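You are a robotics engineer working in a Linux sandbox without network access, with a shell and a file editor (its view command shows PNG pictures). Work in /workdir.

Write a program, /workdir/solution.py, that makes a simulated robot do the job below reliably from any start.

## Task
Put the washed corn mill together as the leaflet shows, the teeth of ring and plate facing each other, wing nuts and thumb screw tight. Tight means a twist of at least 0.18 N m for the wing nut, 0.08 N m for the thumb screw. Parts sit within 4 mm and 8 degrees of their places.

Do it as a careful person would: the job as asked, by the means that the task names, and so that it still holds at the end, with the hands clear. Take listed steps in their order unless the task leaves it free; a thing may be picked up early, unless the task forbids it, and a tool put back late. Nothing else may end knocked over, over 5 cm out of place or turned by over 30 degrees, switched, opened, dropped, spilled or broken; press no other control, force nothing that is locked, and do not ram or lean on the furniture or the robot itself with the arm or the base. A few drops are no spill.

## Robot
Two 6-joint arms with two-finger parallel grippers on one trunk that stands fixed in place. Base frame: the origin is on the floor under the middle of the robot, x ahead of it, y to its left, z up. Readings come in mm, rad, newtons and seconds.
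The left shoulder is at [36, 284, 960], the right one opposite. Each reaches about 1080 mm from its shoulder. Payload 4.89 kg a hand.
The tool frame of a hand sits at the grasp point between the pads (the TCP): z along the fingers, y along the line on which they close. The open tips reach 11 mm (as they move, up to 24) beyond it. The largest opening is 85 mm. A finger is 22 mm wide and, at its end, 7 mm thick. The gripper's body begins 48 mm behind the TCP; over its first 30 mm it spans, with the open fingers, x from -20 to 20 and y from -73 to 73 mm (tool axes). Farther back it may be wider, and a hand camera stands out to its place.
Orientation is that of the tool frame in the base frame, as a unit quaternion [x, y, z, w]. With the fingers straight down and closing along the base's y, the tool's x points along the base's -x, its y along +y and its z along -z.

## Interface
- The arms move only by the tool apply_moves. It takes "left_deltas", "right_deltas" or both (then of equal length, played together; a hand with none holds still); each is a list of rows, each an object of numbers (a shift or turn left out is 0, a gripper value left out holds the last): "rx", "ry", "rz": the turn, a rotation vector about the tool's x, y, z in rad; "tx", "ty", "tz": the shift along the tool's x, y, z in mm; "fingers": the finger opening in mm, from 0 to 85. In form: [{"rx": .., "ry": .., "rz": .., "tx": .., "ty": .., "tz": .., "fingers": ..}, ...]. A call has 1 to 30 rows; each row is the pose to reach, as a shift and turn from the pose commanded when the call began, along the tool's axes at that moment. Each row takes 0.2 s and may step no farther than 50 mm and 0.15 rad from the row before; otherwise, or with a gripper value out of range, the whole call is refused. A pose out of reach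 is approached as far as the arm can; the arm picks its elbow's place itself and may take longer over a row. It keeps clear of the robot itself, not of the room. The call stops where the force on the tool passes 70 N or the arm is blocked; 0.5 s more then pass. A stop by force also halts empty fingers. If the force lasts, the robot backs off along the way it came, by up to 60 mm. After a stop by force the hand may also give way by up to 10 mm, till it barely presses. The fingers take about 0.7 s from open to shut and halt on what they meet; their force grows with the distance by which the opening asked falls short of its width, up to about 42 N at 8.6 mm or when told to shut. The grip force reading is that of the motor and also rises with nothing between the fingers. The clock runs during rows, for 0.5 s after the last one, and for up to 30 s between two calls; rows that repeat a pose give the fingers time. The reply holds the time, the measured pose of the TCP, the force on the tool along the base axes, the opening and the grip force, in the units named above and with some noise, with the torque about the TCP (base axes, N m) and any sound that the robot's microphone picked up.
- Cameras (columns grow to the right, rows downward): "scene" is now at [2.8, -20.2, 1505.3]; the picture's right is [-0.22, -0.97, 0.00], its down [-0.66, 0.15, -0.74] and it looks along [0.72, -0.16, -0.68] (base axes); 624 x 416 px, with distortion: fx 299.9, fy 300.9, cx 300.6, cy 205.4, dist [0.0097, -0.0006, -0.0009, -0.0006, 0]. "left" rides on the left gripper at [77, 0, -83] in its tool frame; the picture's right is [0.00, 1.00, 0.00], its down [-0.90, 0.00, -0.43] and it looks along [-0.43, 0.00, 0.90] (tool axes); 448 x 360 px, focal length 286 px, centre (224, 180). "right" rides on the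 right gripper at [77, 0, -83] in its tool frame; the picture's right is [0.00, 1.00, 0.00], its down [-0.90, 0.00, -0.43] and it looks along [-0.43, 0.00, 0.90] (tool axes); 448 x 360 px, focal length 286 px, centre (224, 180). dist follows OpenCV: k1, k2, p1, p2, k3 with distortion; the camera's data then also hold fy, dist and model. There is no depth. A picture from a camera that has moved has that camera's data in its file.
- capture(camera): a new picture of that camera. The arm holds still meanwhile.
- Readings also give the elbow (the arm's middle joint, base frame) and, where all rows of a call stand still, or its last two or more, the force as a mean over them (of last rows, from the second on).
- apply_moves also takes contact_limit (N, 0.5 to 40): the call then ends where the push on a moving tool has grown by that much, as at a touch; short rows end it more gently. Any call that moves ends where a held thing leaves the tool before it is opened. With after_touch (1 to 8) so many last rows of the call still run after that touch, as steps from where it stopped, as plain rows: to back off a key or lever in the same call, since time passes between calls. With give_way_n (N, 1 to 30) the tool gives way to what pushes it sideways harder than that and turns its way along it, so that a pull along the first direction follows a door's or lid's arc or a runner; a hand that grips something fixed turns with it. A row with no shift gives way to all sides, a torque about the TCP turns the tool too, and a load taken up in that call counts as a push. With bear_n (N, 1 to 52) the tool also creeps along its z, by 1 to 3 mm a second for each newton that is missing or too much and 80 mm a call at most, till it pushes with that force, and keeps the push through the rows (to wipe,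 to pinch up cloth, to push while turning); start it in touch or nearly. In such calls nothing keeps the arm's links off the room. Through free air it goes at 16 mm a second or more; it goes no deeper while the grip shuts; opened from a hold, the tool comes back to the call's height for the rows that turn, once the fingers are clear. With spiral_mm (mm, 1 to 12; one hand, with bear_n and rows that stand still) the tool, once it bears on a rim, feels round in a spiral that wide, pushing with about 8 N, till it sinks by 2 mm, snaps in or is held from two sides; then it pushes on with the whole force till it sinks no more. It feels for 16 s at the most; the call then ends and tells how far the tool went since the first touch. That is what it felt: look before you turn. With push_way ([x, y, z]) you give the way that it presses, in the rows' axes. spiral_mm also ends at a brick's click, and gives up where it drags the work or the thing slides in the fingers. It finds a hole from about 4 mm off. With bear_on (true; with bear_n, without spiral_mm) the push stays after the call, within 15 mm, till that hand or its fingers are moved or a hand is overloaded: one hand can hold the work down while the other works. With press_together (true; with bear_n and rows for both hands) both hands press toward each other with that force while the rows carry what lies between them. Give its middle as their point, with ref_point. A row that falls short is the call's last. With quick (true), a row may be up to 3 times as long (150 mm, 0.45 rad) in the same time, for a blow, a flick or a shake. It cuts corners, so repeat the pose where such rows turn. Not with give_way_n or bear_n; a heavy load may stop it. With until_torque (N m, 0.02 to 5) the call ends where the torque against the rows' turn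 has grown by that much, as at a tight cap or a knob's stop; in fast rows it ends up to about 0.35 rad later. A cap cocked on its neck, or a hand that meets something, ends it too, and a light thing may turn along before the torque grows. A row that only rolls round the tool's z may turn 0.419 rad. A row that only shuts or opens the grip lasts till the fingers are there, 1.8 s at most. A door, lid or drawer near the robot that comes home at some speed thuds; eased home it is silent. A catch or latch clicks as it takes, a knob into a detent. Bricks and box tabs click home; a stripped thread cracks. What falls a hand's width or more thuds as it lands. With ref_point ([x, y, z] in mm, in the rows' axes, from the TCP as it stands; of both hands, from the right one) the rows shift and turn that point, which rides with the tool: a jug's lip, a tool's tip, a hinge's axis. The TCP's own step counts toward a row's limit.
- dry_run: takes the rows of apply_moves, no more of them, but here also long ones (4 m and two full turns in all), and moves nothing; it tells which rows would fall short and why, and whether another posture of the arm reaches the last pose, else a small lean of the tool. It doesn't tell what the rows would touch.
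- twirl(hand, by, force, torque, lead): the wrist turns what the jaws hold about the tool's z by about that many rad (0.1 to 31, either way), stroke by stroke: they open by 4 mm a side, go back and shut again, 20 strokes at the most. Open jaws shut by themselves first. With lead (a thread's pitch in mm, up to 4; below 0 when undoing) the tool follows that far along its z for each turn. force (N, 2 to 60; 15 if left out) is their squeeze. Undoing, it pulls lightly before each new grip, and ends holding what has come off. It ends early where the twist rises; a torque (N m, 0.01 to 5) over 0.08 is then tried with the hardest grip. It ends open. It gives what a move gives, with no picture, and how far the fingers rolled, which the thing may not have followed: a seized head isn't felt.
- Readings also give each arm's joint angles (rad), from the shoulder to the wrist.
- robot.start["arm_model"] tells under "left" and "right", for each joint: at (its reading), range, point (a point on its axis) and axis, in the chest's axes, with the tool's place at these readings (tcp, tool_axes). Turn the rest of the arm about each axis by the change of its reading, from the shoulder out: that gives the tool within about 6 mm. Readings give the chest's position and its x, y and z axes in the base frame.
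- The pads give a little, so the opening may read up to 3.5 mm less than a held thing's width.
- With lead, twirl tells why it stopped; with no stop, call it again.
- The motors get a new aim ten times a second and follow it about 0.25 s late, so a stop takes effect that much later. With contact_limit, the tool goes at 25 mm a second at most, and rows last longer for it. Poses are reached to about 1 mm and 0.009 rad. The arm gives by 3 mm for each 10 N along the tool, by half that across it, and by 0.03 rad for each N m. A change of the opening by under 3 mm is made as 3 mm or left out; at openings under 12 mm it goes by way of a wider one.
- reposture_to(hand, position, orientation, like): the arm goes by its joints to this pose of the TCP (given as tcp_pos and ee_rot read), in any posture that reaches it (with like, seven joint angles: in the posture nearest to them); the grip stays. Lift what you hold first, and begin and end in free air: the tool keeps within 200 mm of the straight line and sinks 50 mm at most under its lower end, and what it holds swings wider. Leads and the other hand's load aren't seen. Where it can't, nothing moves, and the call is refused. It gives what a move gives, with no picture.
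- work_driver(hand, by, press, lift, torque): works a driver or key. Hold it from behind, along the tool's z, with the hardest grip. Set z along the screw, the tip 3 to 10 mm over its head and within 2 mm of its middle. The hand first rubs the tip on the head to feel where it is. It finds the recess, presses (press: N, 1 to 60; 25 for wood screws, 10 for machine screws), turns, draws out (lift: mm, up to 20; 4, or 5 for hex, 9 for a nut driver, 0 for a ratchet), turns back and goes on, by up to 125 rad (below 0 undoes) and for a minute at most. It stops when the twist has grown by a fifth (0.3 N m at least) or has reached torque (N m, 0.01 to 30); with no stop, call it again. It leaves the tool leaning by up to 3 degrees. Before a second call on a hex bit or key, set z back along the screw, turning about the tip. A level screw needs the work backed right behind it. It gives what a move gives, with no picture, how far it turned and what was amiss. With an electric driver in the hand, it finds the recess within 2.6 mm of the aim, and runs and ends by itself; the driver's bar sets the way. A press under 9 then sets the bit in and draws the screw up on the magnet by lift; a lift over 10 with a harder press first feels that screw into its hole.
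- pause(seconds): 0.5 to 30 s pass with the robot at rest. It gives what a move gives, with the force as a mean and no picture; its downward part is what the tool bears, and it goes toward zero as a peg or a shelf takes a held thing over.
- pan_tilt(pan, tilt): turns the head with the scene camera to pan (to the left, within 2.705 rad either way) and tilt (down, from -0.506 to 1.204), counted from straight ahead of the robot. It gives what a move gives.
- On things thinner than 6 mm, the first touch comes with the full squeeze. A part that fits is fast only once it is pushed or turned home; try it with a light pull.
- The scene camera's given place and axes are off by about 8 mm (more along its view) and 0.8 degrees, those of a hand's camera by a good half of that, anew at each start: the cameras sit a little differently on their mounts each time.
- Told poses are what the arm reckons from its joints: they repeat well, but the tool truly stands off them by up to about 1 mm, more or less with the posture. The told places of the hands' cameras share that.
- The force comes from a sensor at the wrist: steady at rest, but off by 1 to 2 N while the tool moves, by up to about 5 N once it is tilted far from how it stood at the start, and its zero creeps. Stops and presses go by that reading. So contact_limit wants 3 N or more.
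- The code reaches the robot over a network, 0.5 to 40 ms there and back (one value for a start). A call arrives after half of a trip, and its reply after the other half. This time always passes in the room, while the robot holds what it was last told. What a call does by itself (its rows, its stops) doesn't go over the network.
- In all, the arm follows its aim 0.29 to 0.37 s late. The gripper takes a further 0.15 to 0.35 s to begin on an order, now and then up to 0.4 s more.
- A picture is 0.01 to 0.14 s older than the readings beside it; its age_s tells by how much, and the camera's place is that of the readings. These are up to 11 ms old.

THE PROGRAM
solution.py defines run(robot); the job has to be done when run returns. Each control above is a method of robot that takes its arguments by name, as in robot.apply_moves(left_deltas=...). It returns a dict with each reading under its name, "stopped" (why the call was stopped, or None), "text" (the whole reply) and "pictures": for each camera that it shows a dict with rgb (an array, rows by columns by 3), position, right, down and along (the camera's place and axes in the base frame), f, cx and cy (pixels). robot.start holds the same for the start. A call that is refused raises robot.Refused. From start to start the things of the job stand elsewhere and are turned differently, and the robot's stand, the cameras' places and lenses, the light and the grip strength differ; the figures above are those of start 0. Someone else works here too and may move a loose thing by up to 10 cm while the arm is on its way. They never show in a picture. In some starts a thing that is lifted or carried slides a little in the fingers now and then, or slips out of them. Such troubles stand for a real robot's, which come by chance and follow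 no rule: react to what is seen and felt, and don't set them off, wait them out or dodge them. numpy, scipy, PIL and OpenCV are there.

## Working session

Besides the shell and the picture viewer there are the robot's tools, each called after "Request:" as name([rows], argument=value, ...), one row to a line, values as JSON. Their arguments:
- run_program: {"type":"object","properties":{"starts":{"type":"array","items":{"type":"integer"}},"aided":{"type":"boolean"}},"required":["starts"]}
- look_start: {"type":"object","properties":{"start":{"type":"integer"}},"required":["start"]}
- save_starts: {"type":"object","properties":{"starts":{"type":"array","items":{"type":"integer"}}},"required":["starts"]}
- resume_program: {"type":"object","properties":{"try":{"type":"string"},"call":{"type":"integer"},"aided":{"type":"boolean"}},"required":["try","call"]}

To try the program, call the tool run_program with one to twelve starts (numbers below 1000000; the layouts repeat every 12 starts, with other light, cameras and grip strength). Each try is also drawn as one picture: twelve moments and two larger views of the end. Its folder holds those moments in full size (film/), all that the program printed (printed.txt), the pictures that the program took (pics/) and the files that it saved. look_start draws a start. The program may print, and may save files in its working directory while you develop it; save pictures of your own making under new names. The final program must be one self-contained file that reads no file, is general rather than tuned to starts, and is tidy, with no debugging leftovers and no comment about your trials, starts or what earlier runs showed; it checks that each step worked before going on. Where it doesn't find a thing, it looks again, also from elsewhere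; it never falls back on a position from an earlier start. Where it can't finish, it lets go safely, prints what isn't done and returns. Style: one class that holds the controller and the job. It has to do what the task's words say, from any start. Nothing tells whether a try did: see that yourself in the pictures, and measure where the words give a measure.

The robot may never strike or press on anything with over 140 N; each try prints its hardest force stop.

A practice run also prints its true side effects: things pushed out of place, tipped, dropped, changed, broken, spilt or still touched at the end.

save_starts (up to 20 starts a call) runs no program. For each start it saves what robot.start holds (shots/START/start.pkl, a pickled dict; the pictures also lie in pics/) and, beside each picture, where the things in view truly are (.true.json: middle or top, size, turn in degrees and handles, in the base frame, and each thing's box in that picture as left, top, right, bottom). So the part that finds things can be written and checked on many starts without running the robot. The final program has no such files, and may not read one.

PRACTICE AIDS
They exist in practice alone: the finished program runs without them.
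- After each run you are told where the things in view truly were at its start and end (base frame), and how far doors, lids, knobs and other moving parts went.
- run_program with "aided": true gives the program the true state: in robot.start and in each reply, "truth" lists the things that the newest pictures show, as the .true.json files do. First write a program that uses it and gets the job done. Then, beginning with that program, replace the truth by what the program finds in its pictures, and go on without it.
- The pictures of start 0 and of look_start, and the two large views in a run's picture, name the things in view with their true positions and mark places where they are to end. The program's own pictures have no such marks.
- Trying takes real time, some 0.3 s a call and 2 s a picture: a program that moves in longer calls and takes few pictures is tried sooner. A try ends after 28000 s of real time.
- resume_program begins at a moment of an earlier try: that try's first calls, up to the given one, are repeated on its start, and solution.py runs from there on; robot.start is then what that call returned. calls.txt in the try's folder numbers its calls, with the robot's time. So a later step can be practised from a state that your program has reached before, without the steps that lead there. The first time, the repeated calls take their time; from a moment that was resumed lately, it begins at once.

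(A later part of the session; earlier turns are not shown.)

```bash
cd /workdir && wc -l src/*.py && ls w runs | head -150
```

```text
   258 src/a_geometry.py
   204 src/b_models.py
   267 src/c_arm.py
   405 src/d_vision.py
   196 src/e_motion.py
   281 src/f_looking.py
   243 src/g_planning.py
   230 src/h_handling.py
    87 src/i_threads.py
   106 src/j_job.py
  2277 total
runs:
002_start0
003_start3
005_start8
006_start0
007_start0
008_start0
009_start8
010_start26
010_start28
011_start24
011_start25
011_start27
011_start29
011_start30
011_start31
011_start32
011_start33
011_start34
011_start35
012_start0
013_start4
013_start6
014_start4
014_start6
015_start6
016_start6
017_start6
018_start6
019_start6
020_start6
021_start6
022_start6
023_start6
024_start6
025_start6
026_start36
026_start37
026_start38
026_start39
026_start40
026_start41
026_start42
026_start43
026_start44
026_start45
026_start46
026_start47
027_start36
028_start50
028_start51
028_start52
028_start53
028_start55
028_start56
029_start62
029_start63
029_start64
029_start65
029_start68

w:
a.png
b.png
b1.py
ba0.py
build.py
c1.py
c2.py
c2.sh
c3.py
cal.pkl
chk.py
dev.py
ed.py
final.py
geo.py
i1.py
ih.py
ih2.py
kin.py
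l1.py
lay0.pkl
lay10.pkl
lay11.pkl
lay2.pkl
lay3.pkl
lay4.pkl
lay5.pkl
lay6.pkl
lay7.pkl
lay8.pkl
lay9.pkl
lg.sh
lib0.py
m1.py
m2.py
m3.py
m4.py
m4lib.py
m5.py
mont.py
o1.txt
o2.txt
o24.png
o26.png
o27.png
o28.png
o29.png
o30.png
o31.png
o32.png
o33.png
o34.png
o35.png
off.py
old_solution.py
p1.py
p2.py
p3.py
p4.py
p5.py
p6.py
p7.py
sum.sh
sv.py
t1.py
t2.py
t3.py
t4.py
t5.py
t6.py
t7.py
t8.py
t9.py
v1.py
view.py
```

```bash
cd /workdir && cat src/a_geometry.py src/b_models.py
```

```text
"""Puts the corn mill together with two arms, the head camera and the two hand cameras.

Lengths are in mm, angles in rad, and poses are 4 x 4 matrices in the robot's base frame unless
their name says otherwise. The bench frame has its origin on the table top under the face of the
mill's flange: x points to the back of the table, y along the barrel toward its mouth, z up.
"""
import itertools
from functools import partial
from types import SimpleNamespace

import cv2
import numpy as np
from scipy.spatial import ConvexHull, cKDTree
from scipy.spatial.transform import Rotation

X, Y, Z = np.eye(3)
HANDS = ("left", "right")
DEG = np.pi / 180
BOX_CORNERS = np.array(list(itertools.product((0, 1), repeat=3)))


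# ---------------------------------------------------------------------------------------- poses

def unit(v):
    v = np.asarray(v, float)
    return v / np.maximum(np.linalg.norm(v, axis=-1, keepdims=True), 1e-12)


def norm(v):
    return np.linalg.norm(v, axis=-1)


def by_score(item):
    return item[0]


def pose(axes=None, origin=(0, 0, 0)):
    matrix = np.eye(4)
    if axes is not None:
        matrix[:3, :3] = axes
    matrix[:3, 3] = origin
    return matrix


def shift(vector):
    return pose(None, vector)


def turn(rotation_vector, about=(0, 0, 0)):
    axes = cv2.Rodrigues(np.asarray(rotation_vector, float))[0]
    return pose(axes, about - axes @ about)


def spin(axis, angle):
    c, s = np.cos(angle), np.sin(angle)
    return np.array((((1, 0, 0), (0, c, -s), (0, s, c)), ((c, 0, s), (0, 1, 0), (-s, 0, c)),
                     ((c, -s, 0), (s, c, 0), (0, 0, 1)))[axis])


def inverse(matrix):
    return pose(matrix[:3, :3].T, -matrix[:3, :3].T @ matrix[:3, 3])


def apply(matrix, points):
    return np.asarray(points) @ matrix[:3, :3].T + matrix[:3, 3]


def turn_of(matrix):
    return Rotation.from_matrix(matrix[:3, :3]).as_rotvec()


def small_move(six):
    """The pose for a shift (first three numbers) and a rotation vector (last three)."""
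    return shift(six[:3]) @ turn(six[3:])


def six_of(matrix):
    return np.r_[matrix[:3, 3], turn_of(matrix)]


def apart(a, b):
    return norm(a[:3, 3] - b[:3, 3])


def frame(z, y, origin=(0, 0, 0)):
    """The pose with the given z axis whose y axis is as near as can be to the given one."""
    z = unit(z)
    x = unit(np.cross(y, z))
    return pose(np.c_[x, np.cross(z, x), z], origin)


def angle_between(a, b):
    return float(np.arccos(np.clip(unit(a) @ unit(b), -1, 1)))


def swing(a, b):
    """The rotation vector of the shortest turn that takes direction a to direction b."""
    axis = np.cross(a, b)
    if norm(axis) < 1e-9:
        axis = np.cross(a, X if abs(unit(a)[0]) < 0.9 else Y)
    return unit(axis) * angle_between(a, b)


def direction(azimuth, lean):
    """The unit vector that leans from straight up toward an azimuth."""
    return np.array([np.sin(lean) * np.cos(azimuth), np.sin(lean) * np.sin(azimuth), np.cos(lean)])


def wrap(angle, period=2 * np.pi):
    return (angle + period / 2) % period - period / 2


def corners_of(low, high):
    return (low[:, None] + (high - low)[:, None] * BOX_CORNERS).reshape(-1, 3)


def box_distance(points, low, high):
    """Signed distances of points from boxes that are square to the axes; arrays broadcast."""
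    beyond = np.maximum(low - points, points - high)
    return norm(np.maximum(beyond, 0)) + np.minimum(beyond.max(axis=-1), 0)


# --------------------------------------------------------------------------------------- solids

def hull(points, paint, crease=50 * DEG):
    """A convex piece: its corners, face planes, triangles, and edges with their two normals."""
    points = np.asarray(points, float)
    shape = ConvexHull(points)
    normals = shape.equations[:, :3]
    face, corner = np.nonzero(shape.neighbors > np.arange(len(normals))[:, None])
    other = shape.neighbors[face, corner]
    bend = np.einsum("ij,ij->i", normals[face], normals[other])
    edges = np.stack([points[shape.simplices[face, (corner + 1) % 3]],
                      points[shape.simplices[face, (corner + 2) % 3]],
                      normals[face], normals[other]], axis=1)
    real = bend < 0.99999
    distinct = np.unique(shape.equations.round(4), axis=0, return_index=True)[1]
    return SimpleNamespace(corners=points[shape.vertices], planes=shape.equations[distinct],
                           triangles=points[shape.simplices], edges=edges[real],
                           sharp=bend[real] < np.cos(crease), paint=paint, bore=None)


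def block(xs, ys, zs, paint, bevel=0.0):
    corners = np.array(list(itertools.product(xs, ys, zs)), float)
    if not bevel:
        return hull(corners, paint)
    inward = bevel * np.sign(corners.mean(axis=0) - corners)
    return hull(np.vstack([corners + inward * (1 - axis) for axis in (X, Y, Z)]), paint)


def slab(axis, span, outline, paint):
    """A convex outline, given in the two other coordinates, drawn out along axis 0, 1 or 2."""
    return hull([np.insert(np.array(p, float), axis, end) for p in outline for end in span], paint)


def rod(axis, stations, widths, paint, at=(0, 0), bore=None, floor=0.0):
    """A round piece along axis 0, 1 or 2, with a diameter (and bore) at each of its stations."""
    def circles(places, diameters):
        count = 4 * int(np.ceil(np.sqrt(np.max(diameters)) * 1.3))
        angles = np.arange(count) * 2 * np.pi / count
        circle = np.c_[np.cos(angles), np.sin(angles)] / 2
        return np.vstack([np.insert(circle * width + at, axis, place, axis=1)
                          for place, width in zip(places, np.broadcast_to(diameters, len(places)))])

    piece = hull(circles(stations, widths), paint)
    if bore is not None:
        piece.bore = hull(circles((stations[0] + floor, *stations[1:]), bore), paint)
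    return piece


def depth_in(piece, points):
    """How deep points lie in a piece's material; below zero outside of it."""
    depth = -(points @ piece.planes[:, :3].T + piece.planes[:, 3]).max(axis=1)
    return np.minimum(depth, -depth_in(piece.bore, points)) if piece.bore else depth


def thin_out(points, spacing):
    return points[np.unique(np.floor(points / spacing), axis=0, return_index=True)[1]]


def skin_of(piece, spacing):
    """Points spread over a piece's surface."""
    points = []
    for a, b, c in np.vstack([piece.triangles] + ([piece.bore.triangles] if piece.bore else [])):
        a, b, c = min(((a, b, c), (b, c, a), (c, a, b)), key=lambda t: norm(t[1] - t[2]))
        along = np.linspace(0, 1, int(max(norm(b - a), norm(c - a)) / spacing) + 2)[:, None, None]
        across = np.linspace(b, c, int(norm(c - b) / spacing) + 2)
        points.append((a + along * (across - a)).reshape(-1, 3))
    points = np.vstack(points)
    if piece.bore:
        probes = 0.3 * np.array(list(itertools.product((-1, 1), repeat=3)))
        points = points[np.any([depth_in(piece, points + p) > 0 for p in probes], axis=0)]
    return points


def solid(pieces, spacing=1.5):
    """A thing made of convex pieces, with points along its edges. A piece without paint only
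    takes up room."""
    edges = np.vstack([p.edges for p in pieces if p.paint]
                      + [p.bore.edges[p.bore.sharp] for p in pieces if p.bore])
    sharp = np.concatenate([p.sharp for p in pieces if p.paint])
    rim = np.arange(len(edges)) >= len(sharp)
    sharp = np.r_[sharp, np.ones(rim.sum(), bool)]
    lengths = norm(edges[:, 1] - edges[:, 0])
    counts = np.maximum(1, np.round(lengths / spacing)).astype(int)
    index = np.repeat(np.arange(len(edges)), counts)
    share = np.concatenate([(np.arange(n) + 0.5) / n for n in counts])[:, None]
    points = edges[index, 0] * (1 - share) + edges[index, 1] * share
    outside = np.all([depth_in(p, points) < 0.05 for p in pieces], axis=0)
    index, points = index[outside], points[outside]
    corners = np.vstack([p.corners for p in pieces])
    middle = (corners.min(axis=0) + corners.max(axis=0)) / 2
    for piece in pieces:
        piece.middle = (piece.corners.min(axis=0) + piece.corners.max(axis=0)) / 2
        piece.radius = norm(piece.corners - piece.middle).max()
    return SimpleNamespace(
        pieces=pieces, points=points, tangents=unit(edges[index, 1] - edges[index, 0]),
        normals=edges[index, 2:], sharp=sharp[index], rim=rim[index],
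        lengths=(lengths / counts)[index], corners=corners[ConvexHull(corners).vertices],
        middle=middle, radius=norm(corners - middle).max(), spacing=spacing, skin=None)


def skin(shape):
    if shape.skin is None:
        shape.skin = thin_out(np.vstack([skin_of(p, shape.spacing) for p in shape.pieces]),
                              shape.spacing)
    return shape.skin


def crossing(piece, eye, rays):
    """Where rays from an eye enter and leave a convex piece, in multiples of their lengths."""
    height = (piece.planes[:, :3] @ eye + piece.planes[:, 3])[:, None]
    slope = piece.planes[:, :3] @ rays.T
    slope[np.abs(slope) < 1e-9] = 1e-9
    where = -height / slope
    return np.where(slope < 0, where, 0).max(axis=0), np.where(slope > 0, where, 1e9).min(axis=0)


def first_hit(shape, eye, rays, graze=0.0):
    """For unit rays: the distance to the solid (inf for a miss) and the piece that is met."""
    nearest, met = np.full(len(rays), np.inf), np.full(len(rays), -1)
    for number, piece in enumerate(shape.pieces):
        toward = piece.middle - eye
        near = np.nonzero(toward @ toward - (rays @ toward) ** 2 < piece.radius ** 2)[0]
        if not len(near):
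            continue
        enter, leave = crossing(piece, eye, rays[near])
        if piece.bore:
            first, last = crossing(piece.bore, eye, rays[near])
            enter = np.where((first < enter + 0.01) & (last > enter), last, enter)
        hit = (leave > enter + graze + 0.02) & (enter < nearest[near])
        nearest[near[hit]], met[near[hit]] = enter[hit], number
    return nearest, met


def hidden_by(shape, eye, points):
    sight = points - eye
    return first_hit(shape, eye, unit(sight), graze=0.3)[0] < norm(sight) - 0.6


# ------------------------------------------------------------------------- the mill and its parts

TABLE_TOP = 740.0
AXIS = 149.8  # the height of the barrel's axis
STUD_X, STUD_Y, STUD_FOOT, STUD_TOP = 52.2, 58.6, AXIS - 24.4, AXIS - 3.3
THROAT_Y, THROAT_TOP = -45.1, AXIS + 41.4
RACK_X, RACK_TOP, BOARD_TOP = -205.1, 7.6, 10.3
RING_DROP = 12.5  # how much lower the ring hangs on the shaft than on its spigot
LEAFLET_LEAN = 0.47
WORK_AREA = np.array([(-290, -540), (170, 390)])
SCAN_POINTS = np.array([(-180, -90, 0), (-180, -270, 0), (-180, -450, 0), (50, -430, 0), (50, -220, 0),
                        (-180, 90, 0), (-180, 270, 0), (50, 300, 0), (50, 130, 0)], float)
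FLOORS = (((RACK_X - 32.7, RACK_X + 32.7), (-348.3, 270.9), (0, RACK_TOP)),  # rack
          ((-64.9, 64.9), (-119.7, 85.7), (0, BOARD_TOP)),                   # mill's board
          ((20.2, 69), (-314.6, -255.2), (0, 7.6)))                          # foot of crank stand


def room_boxes(leaflet):
    """What stands round the mill's end of the table, as (pose, low, high) in the bench frame."""
    level = pose()
    stairs = shift((0, -369, 577)) @ turn(0.574 * X)
    pump_leaflet = shift((141, 390, 0)) @ turn(LEAFLET_LEAN * Y)
    boxes = [(level, (-295, -548, -740), (520, 915, 0)),          # table
             (level, (-360, 950, -740), (600, 1500, 1200)),       # side wall
             (level, (-250, 535, 0), (40, 900, 175)),             # pump
             (level, (-215, 363, 0), (5, 540, 26)),               # tray and impeller
             (pump_leaflet, (0, -215, 0), (12, 215, 305)),
             (leaflet, (-10, -222, 0), (12, 222, 310)),
             (stairs, (-101, -1500, -3), (600, 1500, 400)),       # stringers
             (stairs, (-250, -1500, 105), (600, 1500, 1200))]     # treads and railing
    boxes += [(level, *np.transpose(spans)) for spans in FLOORS]
    return (np.array([inverse(b[0]) for b in boxes]), np.array([b[1] for b in boxes], float),
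            np.array([b[2] for b in boxes], float))


def mill_body():
    on_axis = (0, AXIS)
    column = [((-89.6, 20), (-38.4, 20)), ((-73.7, 48.5), (-48.4, 48.5)),
              ((-70.1, 100), (-44.4, 100)), ((-76.3, 128.2), (-28.5, 128.2))]
    pieces = [rod(1, (-84, 7.1), 37, "steel", on_axis, bore=33),
              rod(1, (-90.5, -5.9), 45.8, "steel", on_axis, bore=35, floor=7),
              rod(1, (-5.9, 0), 61.7, "steel", on_axis, bore=35),
              rod(1, (-105.1, -90), 27.6, "steel", on_axis, bore=14.7),
              rod(2, (AXIS + 12, THROAT_TOP), 42, "steel", (0, THROAT_Y), bore=31),
              block((-37.9, 37.9), (-98.1, -30.8), (9, 20), "steel", 1),
              block(*FLOORS[1], "pine"), rod(2, (BOARD_TOP, 14.3), 60, "pine", (0, 21), bore=51)]
    pieces += [slab(0, (-9, 9), low + high, "steel") for low, high in itertools.pairwise(column)]
    for s in (1, -1):
        pieces += [block((s * 44.1, s * 60.4), (-10, 70), (AXIS - 33.7, STUD_FOOT), "steel", 1),
                   block((s * 22, s * 60.4), (-13.4, -0.7), (AXIS - 33.7, AXIS - 6.5), "steel", 1),
                   rod(2, (STUD_FOOT, STUD_TOP), 5.4, "steel", (s * STUD_X, STUD_Y))]
    return solid(pieces, 2)


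def stands():
    """The drying rack with its slots and cradles, and the stands for crank and hopper."""
    pieces = [block(*FLOORS[0], "pine"), block(*FLOORS[2], "pine"),
              rod(2, (RACK_TOP, 19), 15.4, "pine", (RACK_X, -325.6), bore=7),
              block((34.5, 54.7), (-273.5, -258.5), (7, 147), "pine"),
              rod(1, (-312.3, -273), 13.7, "pine", (44.6, 135.4)),
              rod(2, (0, 20), 58, "pine", (-86, -319.5), bore=32)]
    pieces += [block((RACK_X - 16, RACK_X + 16), (y - 2.4, y + 2.4), (RACK_TOP, 21), "pine")
               for y in (28.3, 14.9, -37.2, -49.5)]
    chocks = (((15, 22.7), (18, 25), 13), ((15, 22.7), (-47, -40), 13), ((12, 18), (152, 203), 12),
              ((8, 14), (-105, -89), 11), ((9, 15), (-157, -145), 11))
    pieces += [block(RACK_X + s * np.array(xs), ys, (RACK_TOP, top), "pine")
               for xs, ys, top in chocks for s in (1, -1)]
    return solid(pieces, 2.5)


def grip(at, across, width, play=4.0, cost=0.0, rough=False):
    """A place to hold a part by; its middle may lie up to `play` beside that of the pads. A rough
    grip is good enough to move a part on the table, but not to seat it."""
    return SimpleNamespace(at=np.array(at, float), across=across, width=width, play=play, cost=cost,
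                           rough=rough)


def slanting_grips(shape, angles):
    """Rough grips from corner to corner of a part that lies with its y axis upright."""
    for angle in angles:
        across = spin(1, angle * DEG) @ X
        along = shape.corners @ across
        ends = np.array([shape.corners[np.abs(along - end) < 0.3].mean(axis=0)
                         for end in (along.min(), along.max())]) * (1, 0, 1)
        offset = norm(np.cross(ends[1] - ends[0], across)) / 2
        if offset < 9.5:
            yield grip(ends.mean(axis=0), across, np.ptp(along), 5 * (offset < 4), 5 + offset / 3, True)


def kind_of(name, pieces, rests, grips, round_=False, twins=(), spacing=1.5, teeth=0, handy=1, slants=()):
    """A kind of part. Rests are the directions in it that can point up while it lies still; the
    first `handy` ones are those to lay it down in. Twins are the half turns that leave it looking
    the same, teeth the side of z that has them."""
    shape = solid(pieces, spacing)
    cell = np.sqrt(shape.radius) / 3.2
    return SimpleNamespace(name=name, shape=shape, cell=cell, points=thin_out(skin(shape), 0.8 * cell),
                           coarse=thin_out(skin(shape), 1.6 * cell), grasps=None,
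                           paint=pieces[0].paint, paints={p.paint for p in pieces} - {None},
                           rests=unit(rests), grips=grips + list(slanting_grips(shape, slants)),
                           round=round_, teeth=teeth, handy=handy,
                           twins=[pose()] + [turn(np.pi * axis) for axis in twins])


def part_kinds():
    wing = [(6, 2.3), (17, 9.5), (17, 19), (15.5, 20.6), (8.4, 20.6), (6, 13)]
    yield kind_of("auger", [rod(2, (-97, -95.5, 95.5, 97), (11, 14, 14, 11), "steel"),
                         rod(2, (-30.5, 56.5), 19, "steel"), rod(2, (-24, 50), 25, None),
                         rod(2, (-21, -20), 31.6, None), rod(2, (46, 47), 31.6, None)],
               [X], [grip((0, 0, 76), X, 14, 0), grip((0, 0, -50), X, 14, 8, cost=2)], round_=True, spacing=2)
    yield kind_of("ring", [rod(2, (0, 6.6), 58, "iron", bore=39.6)], [X, Z, -Z],
               [grip((0, 0, 3.3), X, 58, 9.5)], round_=True, teeth=1)
    yield kind_of("plate", [rod(2, (0, 6.6), 58, "iron", bore=16.4),
                         rod(2, (6.6, 18.5), 24, "iron", bore=16.4)],
               [Z, X, (0.47, 0, -0.88), -Z, (1, 0, 0.3), (1, 0, -0.3)],
               [grip((0, 0, 3.3), X, 58, 8), grip((0, 0, 13), X, 24, 8)], round_=True, teeth=-1, handy=2)
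    yield kind_of("collar", [rod(2, (-7.8, 7.8), 21.8, "brass", bore=15)], [X, Z],
               [grip((0, 0, 0), X, 21.8, 7), grip((0, 0, 0), Z, 15.6, cost=2)], round_=True, twins=[X], spacing=1,
               slants=(25, 50))
    yield kind_of("yoke", [block((-64.2, 64.2), (-10.8, 10.8), (0, 8.8), "steel"),
                        block((-10.7, 10.7), (-8.7, 8.7), (6, 36.7), "steel", 1.3),
                        rod(1, (-12.3, 30.8), 7.2, "steel", (0, 24)),
                        rod(1, (8.7, 14.1), 15.7, "brass", (0, 24)),
                        rod(1, (30.8, 40), 21.3, "brass", (0, 24))]
               + [rod(2, (8, 8.81), 7.3, "steel", (s * STUD_X, 0)) for s in (1, -1)],
               [Z, (0, 1, 0.1), (0, -0.4, 0.9), (0, -0.6, -0.8), (0.46, 0, -0.89), (-0.46, 0, -0.89)],
               [grip((0, 0, 25), X, 21.4), grip((0, 35.4, 24), X, 21.3, cost=2)]
               + [grip((x, 0, z), Y, 21.6, 0, abs(x) / 9) for x in (27, -27, 42, -42) for z in (6, 8.5)]
               + [grip((x, 0, 8.5), spin(2, skew) @ Y, 21.6 + 27 * abs(skew), 0, 3 + 5 * abs(skew), True)
                  for x in (29, -29) for skew in np.linspace(-0.45, 0.45, 6)])
    yield kind_of("wing nut", [rod(2, (0, 11.7), 15, "brass", bore=6.4)]
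               + [slab(1, (-1.8, 1.8), [(s * x, z) for x, z in wing], "brass") for s in (1, -1)],
               [Y, Z, -Z, (0, 0.87, -0.5), (0.34, 0.93, 0.1), (-0.34, 0.93, 0.1)],
               [grip((0, 0, 14.3), X, 34, 8)], twins=[Z], spacing=1, slants=(20, 40, 55, 90, -55, -40, -20))
    yield kind_of("spacer", [rod(2, (-6.1, 6.1), 27.2, "nylon", bore=16.5)], [X, Z],
               [grip((0, 0, 0), X, 27.2, 8), grip((0, 0, 0), Z, 12.2, cost=2)], round_=True, twins=[X], spacing=1,
               slants=(20, 40, 60))
    yield kind_of("crank", [rod(1, (-70.5, -52.3, -24.6, -3.7), (18.2, 25.4, 23.8, 15.8), "red",
                             (0, -100)),
                         rod(1, (-9.7, 9.7), 26, "steel", bore=16),
                         rod(2, (9, 23.9), 15.8, "steel", bore=8.3),
                         block((-6.4, 6.4), (-1, 7), (-100, -10), "steel", 1),
                         rod(1, (-3.7, 6.5), 20, "steel", (0, -100))],
               [(0, -1, 0.033), (1, 0, -0.03), (-1, 0, -0.03)],
               [grip((0, 0, 0), spin(1, roll * DEG) @ X, 26) for roll in (0, 11, -11)]
               + [grip((0, -6, 0), X, 26, cost=0.3)]
               + [grip((0, -40, -100), across, 24.6, 0, 7, True) for across in (X, Z)])
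    yield kind_of("thumb screw", [block((-11.7, 11.7), (-2.4, 2.4), (3.6, 19), "brass", 0.8),
                               rod(2, (0, 3.2), 12.4, "brass"), rod(2, (-9.4, 0), 5.3, "steel")],
               [(0, 0.97, -0.23), (0, 0.94, 0.34), (0.35, 0.92, -0.15), (-0.35, 0.92, -0.15), Z],
               [grip((0, 0, 10), X, 23.6, 9)], twins=[Z], spacing=1, slants=(30, 60, 80, -80, -60, -30))
    yield kind_of("hopper", [rod(2, (15, 61.4), (40, 97.8), "steel", bore=(23.8, 92)),
                          rod(2, (0, 15), 30, "steel", bore=23.8),
                          rod(2, (61.4, 76), 97.8, "steel", bore=92)],
               [Z, -Z, (0.87, 0, 0.48)], [grip((46.8, 0, 69), X, 4.2)], round_=True, spacing=2)
    yield kind_of("lid", [rod(2, (7.7, 12.5), 99.8, "red"), rod(2, (0, 7.7), 88, "red"),
                       rod(2, (12.5, 20), 17.8, "red"),
                       rod(2, (20, 23, 33.6, 35.6), (17.8, 23.6, 23.6, 18.6), "red")],
               [Z, -Z, (0.5, 0, -0.87)], [grip((0, 0, 28.3), X, 23.6)], round_=True, spacing=2)
    yield kind_of("cup", [rod(2, (0, 35.2), (46.7, 60.4), "blue", bore=(42.8, 57), floor=3)],
               [Z, -Z, (0.98, 0, 0.19)], [grip((0, 0, 33), X, 60)], round_=True)


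MILL, STANDS = mill_body(), stands()
KINDS = {part.name: part for part in part_kinds()}
SEARCH_ORDER = ("cup", "lid", "crank", "hopper", "ring", "yoke", "auger", "plate", "spacer",
                "wing nut", "thumb screw", "collar")
RING_IN_RACK = frame(Y, Z, (RACK_X - 1, 18.4, 36.6))
STANDS_HOLD = {"crank": shift((44.6, -299.4, 134.8)) @ turn(0.02 * X), "ring": RING_IN_RACK}


# A threaded part is started this deep. It is run down by fingers that stand `fork` apart, with
# their tips `low` over its base, and tightened to its twist (N m) with the tips `high` over it.
NUT_THREAD = SimpleNamespace(started=5.3, pitch=1.0, fork=22.0, low=9.0, high=14.0, twist=0.18)
SCREW_THREAD = SimpleNamespace(started=2.7, pitch=1.0, fork=18.0, low=8.0, high=8.0, twist=0.08)


def leaflet_steps():
    """The parts in the leaflet's order. Each has its seat and the way out of it, in the frame of
    the bench or of the part that it sits on, and the length over which it is guided there."""
    def part(name, seat, out, guided, clear=0.0, on=None, thread=None):
        return SimpleNamespace(kind=KINDS[name], seat=seat, out=out, guided=guided, on=on,
                               clear=max(clear, guided) + 10, thread=thread,
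                               pose=None, last_seen=None, fitted=False, tight=thread is None, steps=0)

    def on_axis(y, sag=0.3):
        return frame(Y, Z, (0, y, AXIS - sag))

    crank = part("crank", shift((0, -127, AXIS - 0.3)), -Y, 33.2)
    hopper = part("hopper", shift((0, THROAT_Y, THROAT_TOP - 15)), Z, 15)
    return [part("auger", on_axis(-53.5), Y, 85, clear=158),
            part("ring", on_axis(0), Y, 7.1, clear=43.5),
            part("plate", on_axis(7.5, 0.9), Y, 36),
            part("collar", on_axis(33.8, 0.9), Y, 17.5),
            part("yoke", shift((0, STUD_Y, STUD_FOOT)), Z, 21.1),
            *[part("wing nut", shift((s * STUD_X, STUD_Y, STUD_FOOT + 8.8)), Z, 12.3, thread=NUT_THREAD)
              for s in (1, -1)],
            part("spacer", on_axis(-111.2), -Y, 45.4),
            crank,
            part("thumb screw", shift(23.9 * Z), Z, 9.4, on=crank, thread=SCREW_THREAD),
            hopper,
            part("lid", shift(68.3 * Z), Z, 7.7, on=hopper),
            part("cup", shift((0, 21, BOARD_TOP)), Z, 4)]
```

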